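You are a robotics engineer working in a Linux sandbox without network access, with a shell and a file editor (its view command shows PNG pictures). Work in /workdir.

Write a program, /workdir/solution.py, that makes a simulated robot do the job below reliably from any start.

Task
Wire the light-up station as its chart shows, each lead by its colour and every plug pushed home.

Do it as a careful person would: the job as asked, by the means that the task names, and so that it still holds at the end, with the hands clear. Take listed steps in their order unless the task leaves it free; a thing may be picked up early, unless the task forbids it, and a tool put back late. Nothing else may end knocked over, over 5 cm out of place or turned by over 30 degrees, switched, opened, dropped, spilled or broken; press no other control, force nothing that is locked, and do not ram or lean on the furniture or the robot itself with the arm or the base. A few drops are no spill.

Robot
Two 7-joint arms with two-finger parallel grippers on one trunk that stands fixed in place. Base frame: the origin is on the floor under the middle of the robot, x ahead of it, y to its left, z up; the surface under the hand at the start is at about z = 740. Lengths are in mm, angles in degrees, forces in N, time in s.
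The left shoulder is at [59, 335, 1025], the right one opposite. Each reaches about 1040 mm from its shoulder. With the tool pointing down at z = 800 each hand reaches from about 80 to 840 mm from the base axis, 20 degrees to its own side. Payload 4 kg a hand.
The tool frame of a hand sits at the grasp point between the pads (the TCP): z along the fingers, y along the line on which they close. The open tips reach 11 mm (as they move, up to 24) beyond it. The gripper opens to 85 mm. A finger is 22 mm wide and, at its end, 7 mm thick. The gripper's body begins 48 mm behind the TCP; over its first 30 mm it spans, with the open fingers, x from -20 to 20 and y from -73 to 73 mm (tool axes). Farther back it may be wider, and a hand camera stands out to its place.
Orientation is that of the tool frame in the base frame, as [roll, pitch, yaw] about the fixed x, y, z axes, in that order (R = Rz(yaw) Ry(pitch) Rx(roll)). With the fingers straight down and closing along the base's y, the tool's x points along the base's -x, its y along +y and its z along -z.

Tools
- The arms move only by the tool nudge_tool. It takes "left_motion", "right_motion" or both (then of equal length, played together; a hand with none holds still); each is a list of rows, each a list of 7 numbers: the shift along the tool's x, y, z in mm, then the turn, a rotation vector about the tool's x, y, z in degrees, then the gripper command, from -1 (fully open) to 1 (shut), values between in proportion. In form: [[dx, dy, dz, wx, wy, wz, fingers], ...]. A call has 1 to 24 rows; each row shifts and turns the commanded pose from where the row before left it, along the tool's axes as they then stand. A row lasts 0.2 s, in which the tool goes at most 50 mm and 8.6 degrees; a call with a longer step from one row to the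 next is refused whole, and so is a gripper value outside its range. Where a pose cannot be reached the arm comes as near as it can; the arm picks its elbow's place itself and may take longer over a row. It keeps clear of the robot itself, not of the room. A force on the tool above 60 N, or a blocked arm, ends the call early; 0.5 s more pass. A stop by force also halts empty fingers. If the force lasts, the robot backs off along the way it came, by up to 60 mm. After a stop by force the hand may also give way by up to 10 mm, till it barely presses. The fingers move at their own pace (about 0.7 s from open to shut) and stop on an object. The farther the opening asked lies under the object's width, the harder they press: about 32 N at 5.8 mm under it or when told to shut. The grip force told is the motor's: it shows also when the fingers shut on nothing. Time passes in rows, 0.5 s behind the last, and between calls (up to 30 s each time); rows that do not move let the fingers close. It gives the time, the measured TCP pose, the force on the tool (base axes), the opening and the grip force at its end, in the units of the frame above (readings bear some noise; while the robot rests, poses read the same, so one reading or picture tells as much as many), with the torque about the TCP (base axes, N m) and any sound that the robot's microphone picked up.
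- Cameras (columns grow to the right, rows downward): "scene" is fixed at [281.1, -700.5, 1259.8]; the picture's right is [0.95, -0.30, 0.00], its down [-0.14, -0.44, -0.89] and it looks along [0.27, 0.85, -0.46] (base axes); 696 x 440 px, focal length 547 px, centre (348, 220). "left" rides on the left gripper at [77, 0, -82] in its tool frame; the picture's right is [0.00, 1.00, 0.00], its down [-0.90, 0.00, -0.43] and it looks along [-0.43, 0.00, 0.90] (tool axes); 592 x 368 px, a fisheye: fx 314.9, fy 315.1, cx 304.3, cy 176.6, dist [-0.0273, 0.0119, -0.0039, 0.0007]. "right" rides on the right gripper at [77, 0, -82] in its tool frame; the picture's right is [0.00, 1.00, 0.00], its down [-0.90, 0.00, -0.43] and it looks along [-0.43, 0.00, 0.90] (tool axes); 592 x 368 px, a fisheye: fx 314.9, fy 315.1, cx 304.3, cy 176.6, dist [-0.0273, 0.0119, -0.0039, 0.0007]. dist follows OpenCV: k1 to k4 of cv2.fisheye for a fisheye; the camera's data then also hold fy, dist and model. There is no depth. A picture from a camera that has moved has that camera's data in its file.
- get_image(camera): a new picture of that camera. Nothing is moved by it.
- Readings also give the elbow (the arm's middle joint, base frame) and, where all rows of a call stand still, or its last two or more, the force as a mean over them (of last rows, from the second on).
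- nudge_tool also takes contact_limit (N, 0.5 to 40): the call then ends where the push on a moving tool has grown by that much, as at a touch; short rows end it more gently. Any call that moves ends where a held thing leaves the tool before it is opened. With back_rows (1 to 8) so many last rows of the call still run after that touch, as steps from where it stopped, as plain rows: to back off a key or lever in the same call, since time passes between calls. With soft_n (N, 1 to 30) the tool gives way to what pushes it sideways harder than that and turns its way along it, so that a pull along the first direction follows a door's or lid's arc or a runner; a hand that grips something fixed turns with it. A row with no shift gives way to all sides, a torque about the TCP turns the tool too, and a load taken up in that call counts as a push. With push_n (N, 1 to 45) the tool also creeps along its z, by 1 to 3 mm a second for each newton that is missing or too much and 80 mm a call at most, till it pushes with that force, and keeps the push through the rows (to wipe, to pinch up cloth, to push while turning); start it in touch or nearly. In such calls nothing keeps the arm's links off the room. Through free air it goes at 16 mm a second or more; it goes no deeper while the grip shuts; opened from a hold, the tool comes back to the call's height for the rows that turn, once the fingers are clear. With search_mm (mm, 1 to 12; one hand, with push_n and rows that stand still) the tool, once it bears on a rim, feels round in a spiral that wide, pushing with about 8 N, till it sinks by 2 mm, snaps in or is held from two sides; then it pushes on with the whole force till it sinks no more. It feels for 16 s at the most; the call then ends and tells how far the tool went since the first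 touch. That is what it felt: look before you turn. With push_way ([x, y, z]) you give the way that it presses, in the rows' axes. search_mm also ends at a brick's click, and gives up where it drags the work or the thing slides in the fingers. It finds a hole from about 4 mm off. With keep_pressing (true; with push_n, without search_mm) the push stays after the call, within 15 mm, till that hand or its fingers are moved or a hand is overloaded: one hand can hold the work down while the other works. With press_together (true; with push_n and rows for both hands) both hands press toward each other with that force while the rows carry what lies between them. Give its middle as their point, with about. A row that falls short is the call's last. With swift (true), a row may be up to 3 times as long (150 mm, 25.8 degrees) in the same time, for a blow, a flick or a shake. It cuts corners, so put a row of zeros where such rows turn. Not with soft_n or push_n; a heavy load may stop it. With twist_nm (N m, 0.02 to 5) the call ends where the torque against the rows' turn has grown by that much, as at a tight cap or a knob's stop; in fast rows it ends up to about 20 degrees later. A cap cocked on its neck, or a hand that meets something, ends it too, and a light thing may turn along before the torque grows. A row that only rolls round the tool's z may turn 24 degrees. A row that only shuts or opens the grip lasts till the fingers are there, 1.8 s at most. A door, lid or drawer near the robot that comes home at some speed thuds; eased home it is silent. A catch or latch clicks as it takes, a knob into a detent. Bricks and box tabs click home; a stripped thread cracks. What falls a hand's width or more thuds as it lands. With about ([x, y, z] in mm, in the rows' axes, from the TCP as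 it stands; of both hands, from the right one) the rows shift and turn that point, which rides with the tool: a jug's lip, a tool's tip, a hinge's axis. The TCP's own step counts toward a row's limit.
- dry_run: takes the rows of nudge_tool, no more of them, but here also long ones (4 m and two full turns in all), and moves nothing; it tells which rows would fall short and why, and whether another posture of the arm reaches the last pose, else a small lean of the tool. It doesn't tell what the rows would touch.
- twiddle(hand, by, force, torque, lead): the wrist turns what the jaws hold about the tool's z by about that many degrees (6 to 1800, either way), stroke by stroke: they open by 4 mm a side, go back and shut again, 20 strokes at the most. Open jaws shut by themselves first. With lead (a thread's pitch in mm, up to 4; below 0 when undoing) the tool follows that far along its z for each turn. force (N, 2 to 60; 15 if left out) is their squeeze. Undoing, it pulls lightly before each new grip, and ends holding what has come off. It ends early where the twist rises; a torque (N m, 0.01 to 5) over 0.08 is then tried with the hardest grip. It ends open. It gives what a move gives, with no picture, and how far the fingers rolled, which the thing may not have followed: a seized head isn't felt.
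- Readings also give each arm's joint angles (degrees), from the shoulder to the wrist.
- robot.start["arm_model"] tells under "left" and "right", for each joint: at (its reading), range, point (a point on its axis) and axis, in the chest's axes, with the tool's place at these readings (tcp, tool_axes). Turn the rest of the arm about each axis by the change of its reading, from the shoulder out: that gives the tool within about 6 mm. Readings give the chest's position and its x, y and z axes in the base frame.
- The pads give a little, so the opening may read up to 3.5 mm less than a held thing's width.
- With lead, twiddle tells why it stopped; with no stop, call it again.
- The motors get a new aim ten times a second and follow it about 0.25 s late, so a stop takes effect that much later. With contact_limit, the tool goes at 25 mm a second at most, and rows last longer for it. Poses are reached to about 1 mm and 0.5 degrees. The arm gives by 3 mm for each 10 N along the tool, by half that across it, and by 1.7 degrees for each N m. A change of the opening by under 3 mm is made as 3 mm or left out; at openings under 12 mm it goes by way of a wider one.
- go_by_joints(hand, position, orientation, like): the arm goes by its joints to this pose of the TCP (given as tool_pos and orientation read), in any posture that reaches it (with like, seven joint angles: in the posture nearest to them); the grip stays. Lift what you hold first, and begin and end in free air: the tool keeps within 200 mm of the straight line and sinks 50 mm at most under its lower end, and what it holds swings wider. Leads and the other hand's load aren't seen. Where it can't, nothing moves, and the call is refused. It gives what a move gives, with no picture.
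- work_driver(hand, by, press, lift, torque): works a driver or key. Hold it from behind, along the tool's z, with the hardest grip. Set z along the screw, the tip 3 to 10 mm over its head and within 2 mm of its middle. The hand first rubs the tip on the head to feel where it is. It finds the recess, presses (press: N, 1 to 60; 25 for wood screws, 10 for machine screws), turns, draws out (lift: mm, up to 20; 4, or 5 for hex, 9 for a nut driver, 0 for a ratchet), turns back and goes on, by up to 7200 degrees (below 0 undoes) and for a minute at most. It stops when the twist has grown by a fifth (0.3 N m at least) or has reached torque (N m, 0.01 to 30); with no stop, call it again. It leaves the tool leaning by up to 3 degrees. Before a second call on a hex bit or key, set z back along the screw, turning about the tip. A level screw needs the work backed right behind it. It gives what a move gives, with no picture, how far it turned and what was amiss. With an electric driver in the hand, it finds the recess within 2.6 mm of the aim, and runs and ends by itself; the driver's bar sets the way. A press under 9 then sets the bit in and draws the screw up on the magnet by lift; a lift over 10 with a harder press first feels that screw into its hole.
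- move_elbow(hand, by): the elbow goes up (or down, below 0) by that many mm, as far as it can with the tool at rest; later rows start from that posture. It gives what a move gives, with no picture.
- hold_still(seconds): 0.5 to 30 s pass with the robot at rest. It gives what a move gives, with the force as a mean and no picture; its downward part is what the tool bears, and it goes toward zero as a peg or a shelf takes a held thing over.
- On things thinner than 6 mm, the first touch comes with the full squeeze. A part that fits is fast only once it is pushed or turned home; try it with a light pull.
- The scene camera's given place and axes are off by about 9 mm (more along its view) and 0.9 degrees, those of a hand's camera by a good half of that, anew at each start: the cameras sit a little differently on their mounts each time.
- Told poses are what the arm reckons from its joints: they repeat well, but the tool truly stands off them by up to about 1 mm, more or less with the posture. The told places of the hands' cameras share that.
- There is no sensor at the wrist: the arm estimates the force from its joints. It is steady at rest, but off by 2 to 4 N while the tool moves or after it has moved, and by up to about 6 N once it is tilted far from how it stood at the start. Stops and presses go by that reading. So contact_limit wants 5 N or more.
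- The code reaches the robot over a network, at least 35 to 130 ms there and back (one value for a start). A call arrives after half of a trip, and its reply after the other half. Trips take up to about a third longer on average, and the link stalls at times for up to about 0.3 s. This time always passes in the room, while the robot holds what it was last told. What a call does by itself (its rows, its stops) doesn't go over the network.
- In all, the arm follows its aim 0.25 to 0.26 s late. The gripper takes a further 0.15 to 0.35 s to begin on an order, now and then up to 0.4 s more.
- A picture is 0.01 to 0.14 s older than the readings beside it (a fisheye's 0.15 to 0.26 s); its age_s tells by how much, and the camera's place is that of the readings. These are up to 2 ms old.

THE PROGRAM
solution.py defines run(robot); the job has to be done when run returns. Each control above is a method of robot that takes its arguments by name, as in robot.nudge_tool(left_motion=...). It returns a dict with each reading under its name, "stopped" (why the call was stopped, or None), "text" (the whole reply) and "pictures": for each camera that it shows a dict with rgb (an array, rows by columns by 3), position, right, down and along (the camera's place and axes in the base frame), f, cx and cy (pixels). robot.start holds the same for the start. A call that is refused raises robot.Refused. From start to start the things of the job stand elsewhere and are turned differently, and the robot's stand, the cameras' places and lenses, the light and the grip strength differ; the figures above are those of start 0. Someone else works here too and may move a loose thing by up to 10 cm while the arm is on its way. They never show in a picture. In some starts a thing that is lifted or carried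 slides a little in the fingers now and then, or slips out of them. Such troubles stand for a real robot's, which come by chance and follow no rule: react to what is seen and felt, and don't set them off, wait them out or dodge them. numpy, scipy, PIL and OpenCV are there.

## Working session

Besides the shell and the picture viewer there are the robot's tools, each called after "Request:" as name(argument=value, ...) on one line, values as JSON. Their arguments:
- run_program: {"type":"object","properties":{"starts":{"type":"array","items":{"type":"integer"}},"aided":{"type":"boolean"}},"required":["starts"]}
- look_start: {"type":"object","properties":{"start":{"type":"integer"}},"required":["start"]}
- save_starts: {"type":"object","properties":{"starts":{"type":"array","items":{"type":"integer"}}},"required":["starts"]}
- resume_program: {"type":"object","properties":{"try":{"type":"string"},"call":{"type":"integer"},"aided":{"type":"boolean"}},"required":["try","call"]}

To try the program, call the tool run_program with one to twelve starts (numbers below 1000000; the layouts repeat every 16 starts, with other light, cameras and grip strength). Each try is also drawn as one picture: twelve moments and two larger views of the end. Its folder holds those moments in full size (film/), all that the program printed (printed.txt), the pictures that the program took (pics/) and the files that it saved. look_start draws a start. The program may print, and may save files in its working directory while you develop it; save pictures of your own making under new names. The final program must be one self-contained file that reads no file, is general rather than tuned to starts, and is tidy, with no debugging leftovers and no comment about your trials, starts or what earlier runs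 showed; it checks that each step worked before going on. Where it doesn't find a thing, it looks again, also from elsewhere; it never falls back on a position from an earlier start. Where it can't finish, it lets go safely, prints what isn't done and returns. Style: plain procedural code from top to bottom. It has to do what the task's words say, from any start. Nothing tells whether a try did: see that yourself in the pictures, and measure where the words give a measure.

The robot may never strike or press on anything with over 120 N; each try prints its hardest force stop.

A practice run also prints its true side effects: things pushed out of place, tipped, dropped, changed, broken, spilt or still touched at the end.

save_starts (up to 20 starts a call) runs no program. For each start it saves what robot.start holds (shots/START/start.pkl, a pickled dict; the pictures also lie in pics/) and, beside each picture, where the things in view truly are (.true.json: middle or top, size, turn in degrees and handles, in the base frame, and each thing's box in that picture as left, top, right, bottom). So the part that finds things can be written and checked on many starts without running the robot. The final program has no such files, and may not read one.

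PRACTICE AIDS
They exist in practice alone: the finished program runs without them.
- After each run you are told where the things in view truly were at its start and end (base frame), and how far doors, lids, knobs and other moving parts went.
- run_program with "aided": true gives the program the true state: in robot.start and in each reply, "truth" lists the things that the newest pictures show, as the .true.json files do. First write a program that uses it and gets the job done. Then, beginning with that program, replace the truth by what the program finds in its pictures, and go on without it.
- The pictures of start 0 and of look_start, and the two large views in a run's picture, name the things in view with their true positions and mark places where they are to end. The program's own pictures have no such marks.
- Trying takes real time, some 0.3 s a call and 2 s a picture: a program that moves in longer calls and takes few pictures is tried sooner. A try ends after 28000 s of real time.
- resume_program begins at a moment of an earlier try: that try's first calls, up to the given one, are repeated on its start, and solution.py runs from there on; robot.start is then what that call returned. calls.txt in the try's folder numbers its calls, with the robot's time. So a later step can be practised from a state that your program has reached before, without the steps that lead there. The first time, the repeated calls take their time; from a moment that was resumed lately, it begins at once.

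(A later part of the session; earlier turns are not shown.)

View /workdir/v/a.png

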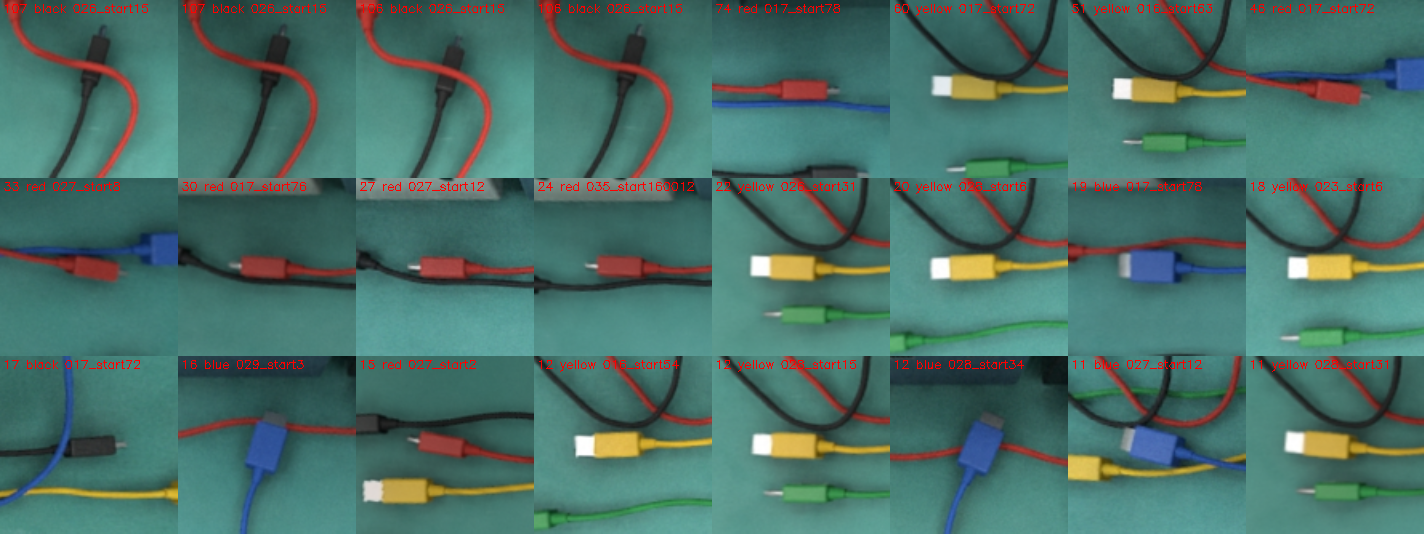

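```bash
cd /workdir; for r in 017_start72 016_start63; do echo == $r; python3 br.py runs/$r | cut -c1-500; grep -A13 "^> take (yellow \[-[12][0-9][0-9]. *1[0-9][0-9]" runs/$r/log.txt | sed -E 's/ J\[[^]]*\]//g; s/stopped in row [0-9]+ \(\w+ hand\): the force on the tool changed.*/STOP/; s/ +/ /g' | cut -c1-150 | head -16; done
```

```text
== 017_start72
017_start72 [660.2 0.4 740.2 0.2] [659.3 0.6 739.9 -0.] s0:10 red>blue rake(red [-23 256] 80 0) s1:10 red>blue shift(blue [-93 161] 92 0) [-105 210 5] s2:10 red>blue RED + + s3:8 BLUE + + s4:6 BLACK + + s5:4 shift(yellow [-196 172] 88 0) [-205 165 6] s6:4 YELLOW + + s7:2 GREEN + + s8:0
> take (yellow [-196. 172.] 88.0 0.95)
 296 take l [-196.4 170.1 138.9] [88. 0.1 0. ] F[-0.7 -0.7 0. ] o50.0 
 pic 36 take left
 298 take l [-195.2 171.1 77.7] [87.9 0.2 0.2] F[ 1.2 -1.3 0.4] o23.1 
 301 take l [-195.4 171.7 29. ] [87.9 0.2 0.1] F[-0.7 -0.7 2.1] o23.1 
 303 take l [-195.3 171.3 28.9] [87.9 0.1 -0.4] F[-0.5 -1.8 1.8] o14.8 
< take <l yellow None [88. 0. -0.]>
 304 carry l [-195.4 171.5 45.7] [88. 0.1 -0.1] F[-1. -1.4 0.7] o14.8 
 305 carry l [-204.4 164.4 46.8] [88. 0.2 -0.2] F[ 0.3 -0.6 -1.1] o14.8 
 307 lay_down l [-204.3 164.4 28.9] [88. 0.2 -0.1] F[-0.1 -0.1 1.9] o14.8 
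 308 let_go l [-204.3 164.4 28.9] [88. 0.2 -0.1] F[ 0. -0.5 2. ] o24.0 
 310 rise l [-204.3 163.6 130.1] [88. 0.1 -0.1] F[ 0.5 -0.5 0.5] o24.0 
 312 park l [-240.7 331. 239. ] [45.1 -0.2 -0.2] F[ 0.1 -2.5 0.4] o24.0 
< shift None
--
> take (yellow [-204. 168.] 92.0 0.96)
== 016_start63
016_start63 [659. -99.5 739.9 0.] [659.5 -99.4 739.9 0.] s0:10 blue>black rake(red [-23 236] 84 0) s1:10 blue>black shift(red [ -52 -163] -92 0) [ -50 -205 6] s2:10 blue>black shift(black [-164 -143] -100 0) [-170 -155 6] s3:10 blue>black shift(red [ -49 -206] -88 0) [ -45 -215 6] s4:10 blue>black RED + + s5:8 blue>black BLUE + + s6:6 BLACK + + s7:4 shift(yellow [-197 169] 88 0) [-195 200 6] s8:4 YELLOW + + s9:2 GREEN + + s10:0
> take (yellow [-197. 169.] 88.0 0.94)
 346 take l [-197.5 165.6 137.3] [88. 0.2 0.1] F[-1.3 0.7 0.5] o50.4 
 pic 42 take left
 349 take l [-198.2 166.2 78.5] [87.9 0.1 0. ] F[-1.5 1.6 0. ] o23.1 
 352 take l [-198.4 165.3 29.8] [87.9 0.1 0. ] F[0. 1.4 1.2] o23.1 
 354 take l [-198.4 165.3 29.8] [87.9 0.1 0. ] F[0.1 1. 0.9] o15.1 
< take <l yellow None [88. 0. -0.]>
 354 carry l [-198.2 165.7 47.5] [87.8 0.1 0. ] F[-0.2 0.9 -1.3] o15.1 
 355 carry l [-196.7 196.4 47. ] [87.9 0. 0. ] F[-0.4 0.3 0.5] o15.1 
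 357 lay_down l [-195.9 197.4 29.9] [87.9 0.1 0. ] F[-0.7 1.4 1.1] o15.1 
 358 let_go l [-195.7 196.7 29.8] [87.9 -0.4 0.1] F[-0.8 0.6 0.6] o23.9 
 360 rise l [-195.8 197.3 131.4] [87.9 -0.4 0. ] F[-0.6 0.9 -0.1] o23.9 
 362 park l [-240.9 329.8 239.9] [45.3 0.1 0. ] F[0.5 1.4 0.3] o23.9 
< shift None
--
> take (yellow [-196. 199.] 88.0 0.96)
```

```bash
cd /workdir && ls && wc -l src/*.py && cat src/a_head.py && cat t11.py
```

```text
aid1.py
aid2.py
ba0.py
br.py
cam.py
col.py
colstat.py
cs2.py
e.py
ed.py
final.py
lay.py
lg.py
lib0.py
lib1.py
mk.sh
mont.py
off.py
pics
pv.py
runs
rv.py
shots
sol_017.py
sol_033.py
solution.py
src
src_017
src_026
src_028
src_030
src_032
start0
t1.py
t10.py
t11.py
t2.py
t3.py
t4.py
t5.py
t6.py
t7.py
t8.py
t9.py
tops.py
v
  349 src/a_head.py
  123 src/b_see.py
  452 src/c_do.py
   53 src/dev.py
   12 src/t_survey.py
   17 src/x_drop.py
   42 src/x_misc.py
   13 src/x_post.py
   41 src/x_push.py
   10 src/x_res.py
   27 src/x_roll.py
   14 src/x_sock.py
 1153 total
"""Wires the light-up station: five leads, ten plugs, as the chart shows.

Each hand first measures the row of sockets with its camera.  Then, lead by lead, the
robot looks over the mat, clears what is in the way, takes a plug in each hand and
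pushes both in till they snap.

All planning is done in the station's frame: its origin lies on the table under the
front of the boxes, x points into the boxes, y to the left and z up.  A hand's
attitude is [yaw, lean, tilt]: the yaw is the way a held plug points, the lean turns
the hand about the line on which the fingers close, the tilt about the plug's axis.
"""
import contextlib
import itertools

import cv2
import numpy as np
from scipy.optimize import least_squares
from scipy.spatial.transform import Rotation

# Socket: place along the row, width, height (0: round), contrast of hole and of rim.
SOCKETS = {
    'supply 12V': (259, 5.8, 0, -1, 0),
    'supply 3V': (217, 5.8, 0, -1, 0),
    'supply LED': (175, 5.8, 0, -1, 0),
    'jig LOGIC': (110, 5.8, 0, -1, 0.8),
    'jig LAMP': (66, 5.8, 0, -1, 0.8),
    'jig SYNC': (22, 3.8, 0, -1, 0.8),
    'jig DATA': (-22, 12.3, 9, -1, 0.8),
    'jig VIDEO': (-66, 14.3, 5.3, -1, 0.8),
    'generator VIDEO': (-130, 14.3, 5.3, -0.25, 1),
    'generator DATA': (-172, 12.3, 9, -0.25, 1),
    'generator AUX': (-214, 3.8, 0, -0.25, 1),
    'generator SYNC': (-256, 3.8, 0, -0.25, 1),
}
CHART = {
    'red': ('supply LED', 'jig LAMP'),
    'black': ('supply 3V', 'jig LOGIC'),
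    'blue': ('generator VIDEO', 'jig VIDEO'),
    'yellow': ('generator DATA', 'jig DATA'),
    'green': ('generator SYNC', 'jig SYNC'),
}
# Plug: width and height of its body, length of its metal tip.
PLUGS = {'red': (12, 12, 10), 'blue': (20, 11, 10), 'black': (12, 12, 10),
         'yellow': (15, 12, 14), 'green': (11, 11, 15)}
KEYED = ('blue', 'yellow')
HALF_BODY = 14      # half the length of a plug's body
CORD = 360          # length of a lead's cord
SPAN = 403          # between the middles of the two plugs of a straight lead
SOCKET_HEIGHT = 36
TABLE_HEIGHT = 740
FINGERTIP = 24      # beyond the TCP, with the fingers nearly shut
SIDES = {'left': 1, 'right': -1}
# Pose (x, y, z, yaw) in the base frame round which the station is looked for.
WORKSPACE = np.array([660, 0, TABLE_HEIGHT, 0])
# Poses (x, y, z, yaw, lean) of the left hand for measuring the sockets; the right hand mirrors them.
CLOSE_VIEWS = ((-60, -50, 100, 25, 25), (-60, 0, 100, 0, 30), (-90, 90, 75, 0, 30), (-60, 180, 100, -10, 25),
               (-40, 80, 110, 0, 5), (-50, 120, 105, 35, 15), (-110, 150, 110, 80, 20))
# Places of the left hand for looking over the mat.
SURVEY_VIEWS = ((-200, 150, 275), (-165, 115, 245), (-260, 140, 320))
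# Joint angles of a parked arm; from this posture it reaches the whole station.
PARKED_JOINTS = np.array([-20, 14, -25, 106, 6, 62, 128])
# Offsets (y, z) at which a socket is felt for, and changes of attitude that free a wedged plug.
PROBES = ((0, 0), (0, 2), (0, -2), (2, 0), (-2, 0), (0, 4), (0, -4), (2, 2), (-2, 2), (2, -2), (-2, -2))
ROCKING = ((0, 0, 0), (0, 0, 3), (0, 0, -3), (0, 3, 0), (0, -3, 0), (2, 0, 0), (-2, 0, 0))
UP = np.array([0, 0, 1.0])

# The last reply, what was heard, which sockets are done, and each hand's aim, hold and calibration.
state = {}


# ---------------------------------------------------------------- moving

def wrap(angle):
    return (angle + 180) % 360 - 180


def heading(yaw):
    return np.array([np.cos(np.radians(yaw)), np.sin(np.radians(yaw)), 0])


def axes(attitude):
    yaw, lean, tilt = attitude
    return Rotation.from_euler('ZXY', [yaw, tilt, 180 - lean], degrees=True).as_matrix()


def to_station(station, position, turn):
    """Takes a pose from the base frame to that of a station at [x, y, z, yaw]."""
    back = Rotation.from_euler('z', -station[3], degrees=True).as_matrix()
    return back @ (position - station[:3]), back @ turn


def base_pose(hand):
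    reply = state['reply']
    turn = Rotation.from_euler('xyz', reply[hand + '_orientation'], degrees=True)
    return np.array(reply[hand + '_tool_pos'], float), turn.as_matrix()


def pose(hand, near=None):
    """Where the hand is: its position, and its attitude counted within half a turn of near or of its aim."""
    position, turn = to_station(state[hand]['station'], *base_pose(hand))
    yaw, tilt, pitch = Rotation.from_matrix(turn).as_euler('ZXY', degrees=True)
    near = state[hand]['aim'][1] if near is None else near
    return position, near + wrap(np.array([yaw, 180 - pitch, tilt]) - near)


def force(hand):
    return np.array(state['reply'][hand + '_wrist_force'], float)


def note(reply):
    """Keeps a reply and its sounds; a pop means that some plug has been pulled out."""
    state['reply'] = reply
    heard = ' '.join(line for line in reply['text'].splitlines() if line.startswith('heard'))
    state['heard'] += heard
    if 'pop' in heard:
        state['doubted'] |= set(state['home'])


def send(robot, rows, **limits):
    """Plays the rows of each hand; returns whether they all ran."""
    reply = robot.nudge_tool(**{hand + '_motion': part for hand, part in rows.items()}, **limits)
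    note(reply)
    return not reply['stopped'] and 'out of reach' not in reply['text']


def move(robot, goals, step=40, **limits):
    """Moves the hands together, each straight to its (position, attitude); returns whether they got there."""
    starts = {hand: np.concatenate(state[hand]['aim']) for hand in goals}
    ways = {hand: np.concatenate(goals[hand]) - starts[hand] for hand in goals}
    count = 1 + int(max(max(np.linalg.norm(way[:3]) / step, np.abs(way[3:]).sum() / 7.5) for way in ways.values()))
    rows = {hand: [] for hand in goals}
    for hand, way in ways.items():
        turns = [axes(starts[hand][3:] + way[3:] * i / count) for i in range(count + 1)]
        for before, after in zip(turns, turns[1:]):
            twist = Rotation.from_matrix(before.T @ after).as_rotvec(degrees=True)
            rows[hand].append([*(before.T @ way[:3] / count).tolist(), *twist.tolist(), fingers(hand)])
    for first in range(0, count, 24):
        arrived = send(robot, {hand: part[first:first + 24] for hand, part in rows.items()}, **limits)
        for hand, way in ways.items():
            aim = starts[hand] + way * min(1, (first + 24) / count)
            state[hand]['aim'] = aim[:3], aim[3:]
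            # Rows go on from the commanded pose: the reading replaces it after a stop, and trims it in free air.
            if not arrived:
                state[hand]['aim'] = pose(hand)
            elif not limits:
                aim += min(0.7, np.linalg.norm(way[:3]) / 150) * (np.concatenate(pose(hand)) - aim)
                state[hand]['aim'] = aim[:3], aim[3:]
        if not arrived:
            return False
    return True


def fingers(hand):
    return 1 - 2 * state[hand]['gap'] / 85


def grip(robot, hand, gap):
    """Drives the fingers to that gap and returns the opening that they reach."""
    state[hand]['gap'] = gap
    send(robot, {hand: [[0, 0, 0, 0, 0, 0, fingers(hand)]]})
    return state['reply'][hand + '_opening']


def rise(robot, *hands):
    """Lifts those hands that are low straight up, clear of the boxes."""
    low = {hand: state[hand]['aim'] for hand in hands if state[hand]['aim'][0][2] < 115}
    if low:
        move(robot, {hand: ([*position[:2], 130], attitude) for hand, (position, attitude) in low.items()})


def park(robot, *hands):
    """Takes the hands out to their sides, and brings an arm that is in an awkward posture into the usual one."""
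    goals = {hand: (np.array([-240, 330 * SIDES[hand], 240]), np.array([45 * SIDES[hand], 0, 0])) for hand in hands}
    rise(robot, *hands)
    move(robot, goals)
    for hand, (position, attitude) in goals.items():
        if abs(state['reply'][hand + '_joint angles'] - PARKED_JOINTS).max() > 40:
            station = state[hand]['station']
            place = station[:3] + Rotation.from_euler('z', station[3], degrees=True).apply(position)
            turn = Rotation.from_matrix(axes(attitude + [station[3], 0, 0])).as_euler('xyz', degrees=True)
            with contextlib.suppress(robot.Refused):
                note(robot.go_by_joints(hand=hand, position=place.tolist(), orientation=turn.tolist(),
                                        like=PARKED_JOINTS.tolist()))
                state[hand]['aim'] = pose(hand, attitude)


# ---------------------------------------------------------------- cameras

def shoot(robot, hand):
    """A picture from the hand at rest, with the pose of that hand in the base frame."""
    note(robot.hold_still(seconds=0.5))
    picture = dict(robot.get_image(camera=hand)['pictures'][hand])
    picture['rgb'] = np.ascontiguousarray(picture['rgb'], np.float32)
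    picture['hand'], picture['tool'] = hand, base_pose(hand)
    return picture


def told_mount(hand, picture):
    position, turn = base_pose(hand)
    view = Rotation.from_matrix(np.column_stack([picture['right'], picture['down'], picture['along']]))
    return turn.T @ (np.array(picture['position']) - position), turn.T @ view.as_matrix()


def camera_pose(picture):
    own = state[picture['hand']]
    position, turn = to_station(own['station'], *picture['tool'])
    place, view = own['mount']
    error = Rotation.from_rotvec(own['mount error'][3:], degrees=True).as_matrix()
    return position + turn @ (place + own['mount error'][:3]), turn @ view @ error


def project(picture, points):
    position, view = camera_pose(picture)
    x, y, z = np.moveaxis((points - position) @ view, -1, 0)
    radius = np.hypot(x, y) + 1e-9
    angle = np.arctan2(radius, z)
    scale = angle * np.polyval([*picture['dist'][::-1], 1], angle ** 2) / radius
    return np.stack([picture['cx'] + picture['f'] * scale * x, picture['cy'] + picture['fy'] * scale * y], -1)


def sample(picture, points):
    """The picture's colours at a grid of points; NaN where they are out of view."""
    pixels = project(picture, points).astype(np.float32)
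    return cv2.remap(picture['rgb'], pixels[..., 0], pixels[..., 1], cv2.INTER_LINEAR, borderValue=(np.nan,) * 3)


def grid(xs, ys, zs):
    return np.stack(np.meshgrid(xs, ys, zs, indexing='ij'), -1).astype(float).squeeze()


def ticks(half, pitch=1.0):
    return np.arange(-int(half / pitch), int(half / pitch) + 1) * pitch


# ---------------------------------------------------------------- finding the station

def socket_place(name):
    return np.array([0, SOCKETS[name][0], SOCKET_HEIGHT], float)


def socket_pattern(name, pitch, blur):
    _, width, height, hole_shade, rim_shade = SOCKETS[name]
    y, z = np.meshgrid(ticks(width / 2 + 3, pitch), ticks((height or width) / 2 + 3, pitch), indexing='ij')
    outside = np.maximum(abs(y) - width / 2, abs(z) - height / 2) if height else np.hypot(y, z) - width / 2
    hole = np.clip(0.5 - outside / pitch, 0, 1)
    rim = np.clip(0.5 - (outside - 0.7) / pitch, 0, 1) - hole
    return cv2.GaussianBlur((hole_shade * hole + rim_shade * rim).astype(np.float32), (0, 0), blur / pitch)


def shade(picture, points):
    return np.nan_to_num(sample(picture, points)[..., 1:].mean(-1))


def search_station(picture):
    """Tries places and turns of the row of sockets against one picture; returns the best."""
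    ys, zs = ticks(560, 0.7), SOCKET_HEIGHT + ticks(130, 0.7)
    wall = shade(picture, grid(0, ys, zs))
    eye = camera_pose(picture)[0]
    x, y, z, yaw = np.meshgrid(ticks(130, 4), ticks(200, 4), ticks(20, 10), np.radians(ticks(12, 1.5)), indexing='ij')
    score = -0.02 * abs(z)
    for name in SOCKETS:
        pattern = socket_pattern(name, 0.7, 0.7)
        match = cv2.dilate(cv2.matchTemplate(wall, pattern, cv2.TM_CCOEFF_NORMED), np.ones((7, 7), np.uint8))
        along = SOCKETS[name][0]
        scale = -eye[0] / np.maximum(x - along * np.sin(yaw) - eye[0], 50)
        row = (eye[1] + (y + along * np.cos(yaw) - eye[1]) * scale - ys[0]) / 0.7 - pattern.shape[0] // 2
        column = (eye[2] + (z + SOCKET_HEIGHT - eye[2]) * scale - zs[0]) / 0.7 - pattern.shape[1] // 2
        score = score + np.maximum(match, 0)[np.clip(row.round().astype(int), 0, match.shape[0] - 1),
                                             np.clip(column.round().astype(int), 0, match.shape[1] - 1)] ** 2
    best = np.unravel_index(score.argmax(), score.shape)
    return np.array([x[best], y[best], z[best], np.degrees(yaw[best])])


def spot_socket(picture, name, radius):
    """The pixel of a socket's middle, looked for within that radius of where it should be."""
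    place = socket_place(name)
    sight = place - camera_pose(picture)[0]
    if sight[0] < 0.55 * np.linalg.norm(sight):
        return None
    pattern = socket_pattern(name, 0.25, 0.4)
    patch = place + grid(0, *(ticks(radius + size // 2 * 0.25, 0.25) for size in pattern.shape))
    match = cv2.matchTemplate(shade(picture, patch), pattern, cv2.TM_CCOEFF_NORMED)
    i, j = np.unravel_index(match.argmax(), match.shape)
    if match[i, j] < 0.7 or not (0 < i < len(match) - 1 and 0 < j < len(match) - 1):
        return None
    shift = [k + (a - c) / (2 * (a - 2 * b + c) - 1e-9)
             for k, (a, b, c) in ((i, match[i - 1:i + 2, j]), (j, match[i, j - 1:j + 2]))]
    return project(picture, place + np.array([0, *shift]) * 0.25 - [0, radius, radius])


def fit_station(hand, pictures):
    """Fits the station's pose and the camera's mount to the sockets; returns how many sightings agree."""
    own = state[hand]

    def misses(values):
        own['station'], own['mount error'] = values[:4], values[4:]
        pixels = [(project(picture, places) - seen).ravel() for picture, places, seen in sightings]
        priors = [values[4:] * [0.05, 0.05, 0.05, 0.5, 0.5, 0.5], [2 * (values[2] - TABLE_HEIGHT)]]
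        return np.concatenate(pixels + priors)

    for radius in (10, 4, 2):
        sightings = []
        for picture in pictures:
            found = [(socket_place(name), spot_socket(picture, name, radius)) for name in SOCKETS]
            found = [pair for pair in found if pair[1] is not None]
            if found:
                sightings.append((picture, *map(np.array, zip(*found))))
        if not sightings:
            return 0
        fit = least_squares(misses, np.r_[own['station'], own['mount error']], loss='cauchy', f_scale=1 + radius / 4)
        errors = misses(fit.x)[:-7].reshape(-1, 2)
    own['aim'] = pose(hand)
    return int((np.linalg.norm(errors, axis=1) < 2).sum())


def assume_station(hand, station):
    state[hand]['station'], state[hand]['mount error'] = np.array(station, float), np.zeros(6)
    state[hand]['aim'] = pose(hand, np.zeros(3))


def calibrate(robot, hand, guess):
    """Finds the station near the guess with this hand's camera, from afar and then from close by."""
    side = SIDES[hand]
    for x, y in ((-160, 60 * side), (-210, 0), (-150, 120)):
        assume_station(hand, guess)
        move(robot, {hand: ([x, y, 170], [0, 30, 0])})
        pictures = [shoot(robot, hand)]
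        assume_station(hand, guess + search_station(pictures[0]))
        if fit_station(hand, pictures) < 5:
            continue
        for x, y, z, yaw, lean in CLOSE_VIEWS:
            move(robot, {hand: ([x, y * side, z], [yaw * side, lean, 0])})
            pictures.append(shoot(robot, hand))
        if fit_station(hand, pictures) >= 20:
            park(robot, hand)
            return True
    assume_station(hand, guess)
    park(robot, hand)
    return False


def find_station(robot):
    """One hand finds the station and the other starts from there; returns whether both have measured it."""
    for first, second in itertools.permutations(SIDES):
        if calibrate(robot, first, WORKSPACE) and calibrate(robot, second, state[first]['station']):
            return True
    return False


from off import *
from multiprocessing import Pool
import re
def job(d):
    m=lib('a_head','b_see'); out=[]; last=None
    for l in open(d+'/log.txt'):
        a=re.match(r'> take \((\w+) \[ *(-?\d+)\. +(-?\d+)\.\] (-?[\d.]+)',l)
        if a: last=a.groups()
        b=re.match(r'  pic (\d+) take',l)
        if b and last:
            f=glob.glob(d+f'/p{int(b.group(1)):03d}_*')[0]; p=ld(m,f); c=last[0]; x,y=float(last[1]),float(last[2])
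            pts=m.grid(x+m.ticks(55),y+m.ticks(55),6); t=m.tints(m.top_view(p,pts))
            S=[q for q in m.find_plugs(t,pts,c) if np.hypot(*(q['place'][:2]-[x,y]))<20]
            if S: out.append((round(float(m.cord_across(t,pts,S[0]))),f,c,np.nan_to_num(m.sample(p,pts))[::-1,::-1,::-1].astype(np.uint8)))
    return out
if __name__=='__main__':
    D=sorted(x for a in sys.argv[1:] for x in glob.glob(a))
    with Pool(3) as p: R=sorted((x for r in p.map(job,D) for x in r),key=lambda r:-r[0])
    print(len(R),[r[0] for r in R[:50]])
    mont([cv2.resize(r[3],None,fx=1.6,fy=1.6) for r in R[:24]],'v/a.png',8,1.0,labels=[f'{r[0]} {r[2]} {r[1].split("/")[1]}' for r in R[:24]])
```

```bash
cd /workdir && cat src/b_see.py
```

```text
# ---------------------------------------------------------------- finding the leads

def ramp(value, low, high):
    return np.clip((value - low) / (high - low), 0, 1)


def top_view(picture, points):
    """The picture on a grid over the table, its colours in proportion to those of the mat around."""
    colours = sample(picture, grid(np.arange(-280, -10, 4), ticks(280, 4), 0)).reshape(-1, 3)
    colours = colours[colours[:, 1] > 1.25 * colours[:, 0]]
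    mat = np.median(colours, 0) if len(colours) else np.ones(3)
    view = np.nan_to_num((sample(picture, points) + 2) / (mat + 2), nan=1)
    light = np.where(points[..., 0] < 0, view[..., 1], 1)
    light = cv2.medianBlur(np.clip(100 * light, 45, 160).astype(np.uint8), 51) / 100
    return (view / light[..., None]).astype(np.float32)


def tints(view):
    """How much each point of a top view looks like each lead, from 0 to 1."""
    red, green, blue = np.moveaxis(np.log(view), -1, 0)
    warm, cool = red - green, blue - green
    return {'red': ramp(warm, 0.8, 1.2) * ramp(cool, -0.6, -0.35),
            'blue': ramp(cool, 0.2, 0.45),
            'black': (ramp(warm - green, 0.45, 0.8) * ramp(warm, -0.08, 0.1) * ramp(-warm, -0.9, -0.65)
                      * ramp(-green, 0.25, 0.45) * ramp(-abs(cool), -0.3, -0.18)),
            'yellow': ramp(-cool, 0.35, 0.65) * ramp(warm, 0.2, 0.45) * ramp(-warm, -1.3, -1.05),
            'green': ramp(-cool, 0.1, 0.28) * ramp(-warm, -0.25, -0.05)}


def uncovered(tint, colour):
    """A lead's tint, with the gaps filled in where another cord lies across it."""
    others = cv2.dilate(sum(tint[other] for other in tint if other != colour), np.ones((5, 5), np.uint8))
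    closed = cv2.morphologyEx(tint[colour], cv2.MORPH_CLOSE, cv2.getStructuringElement(cv2.MORPH_ELLIPSE, (13, 13)))
    return np.maximum(tint[colour], np.minimum(closed, others))


def plug_pattern(colour, yaw):
    """Scores a plug's body and the root of its cord, with nothing of that colour round them."""
    x, y = np.meshgrid(ticks(30), ticks(30), indexing='ij')
    along, across = x * heading(yaw)[0] + y * heading(yaw)[1], abs(y * heading(yaw)[0] - x * heading(yaw)[1])
    body = np.maximum(abs(along) - HALF_BODY, across - PLUGS[colour][0] / 2)
    root = np.maximum(abs(along + 20) - 8, across - 2.5)
    inside = ramp(-np.minimum(body, root), -0.5, 1.5)
    around = ramp(np.minimum(body, root), 0, 2.5) * ramp(-body, -11, -9)
    return ((inside - 0.7 * around) / inside.sum()).astype(np.float32)


def find_plugs(tint, points, colour):
    """The plugs of that colour that lie on the table, best first, in a map with a pitch of 1 mm."""
    _, height, tip = PLUGS[colour]
    yaws = np.arange(-180, 180, 4)
    patterns = np.array([plug_pattern(colour, yaw).ravel() for yaw in yaws])
    own = uncovered(tint, colour)
    cells = (cv2.blur(own, (7, 7)) > 0.5) & (points[..., 0] < -8) & (abs(points[..., 1]) < 305)
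    windows = np.lib.stride_tricks.sliding_window_view(np.pad(own, 30), (61, 61))[cells]
    scores, places = windows.reshape(-1, 61 * 61) @ patterns.T, points[cells]
    plugs = []
    while scores.max(initial=0) > 0.5:
        cell, turn = np.unravel_index(scores.argmax(), scores.shape)
        if places[cell, 0] + (HALF_BODY + tip) * heading(yaws[turn])[0] < 6:
            plugs.append({'colour': colour, 'place': np.array([*places[cell, :2], height / 2]),
                          'yaw': float(yaws[turn]), 'score': float(scores[cell, turn])})
        scores[np.linalg.norm(places - places[cell], axis=1) < 30] = 0
    return plugs


def cord_across(tint, points, plug):
    """The area of the plug's body that is hidden under the cords of other leads."""
    along, across = ((points - plug['place']) @ heading(plug['yaw'] + turn) for turn in (0, 90))
    body = (abs(along) < HALF_BODY + 2) & (abs(across) < PLUGS[plug['colour']][0] / 2 + 2)
    others = sum(tint[colour] for colour in tint if colour != plug['colour'])
    return cv2.morphologyEx(others, cv2.MORPH_OPEN, np.ones((3, 3), np.uint8))[body].sum()


def map_table(pictures):
    """A top view of the whole mat, each part taken from the nearer camera."""
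    points = grid(np.arange(-330, 0), ticks(330), 6)
    left, right = (top_view(picture, points) for picture in pictures)
    share = ramp(points[..., 1:2], -10, 10).astype(np.float32)
    return share * left + (1 - share) * right, points


def trace_cord(tint, points, plugs):
    """The row of the map in which the cord runs, for each column between its two plugs."""
    cells = [(plug['place'] - points[0, 0])[:2].astype(int) for plug in plugs]
    (x0, y0), (x1, y1) = sorted(cells, key=lambda cell: cell[1])
    gain = cv2.GaussianBlur(tint, (0, 0), 1.2)
    total = -abs(np.arange(len(gain)) - x0).astype(float)
    turns = []
    for column in range(y0, y1):
        options = np.array([np.roll(total, k) - 0.1 * abs(k) for k in (-1, 0, 1)])
        turns.append(options.argmax(0) - 1)
        total = options.max(0) + gain[:, column]
    rows, row = np.full(gain.shape[1], -1), x1
    for column in range(y1 - 1, y0 - 1, -1):
        rows[column] = row
        row = (row - turns[column - y0][row]) % len(gain)
    return rows


def find_crossings(view, tint, points, plugs):
    """Pairs (upper, lower) of loose leads of which one lies across the other: the upper one's colour shows there."""
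    ends = {colour: [plug for plug in plugs if plug['colour'] == colour] for colour in CHART}
    cords = {colour: trace_cord(tint[colour], points, ends[colour]) for colour in CHART if len(ends[colour]) == 2}
    crossings = []
    for pair in itertools.combinations(cords, 2):
        shared = np.flatnonzero((cords[pair[0]] >= 0) & (cords[pair[1]] >= 0))
        if len(shared) < 20:
            continue
        apart = (cords[pair[0]] - cords[pair[1]])[shared]
        sides = np.sign(apart)
        middle = np.argmax(abs(2 * np.cumsum(sides) - sides - sides.sum()) - 0.01 * abs(apart))
        if abs(apart[middle]) < 5:
            there = shared[max(0, middle - 4):middle + 5]
            unlike = {}
            for colour in pair:
                usual = np.median(view[cords[colour][shared], shared], 0)
                change = np.log(view[cords[colour][there], there] / usual)
                unlike[colour] = np.linalg.norm(change - 0.7 * change.mean(1, keepdims=True), axis=1).max()
            crossings.append(tuple(sorted(pair, key=unlike.get)))
    return crossings
```

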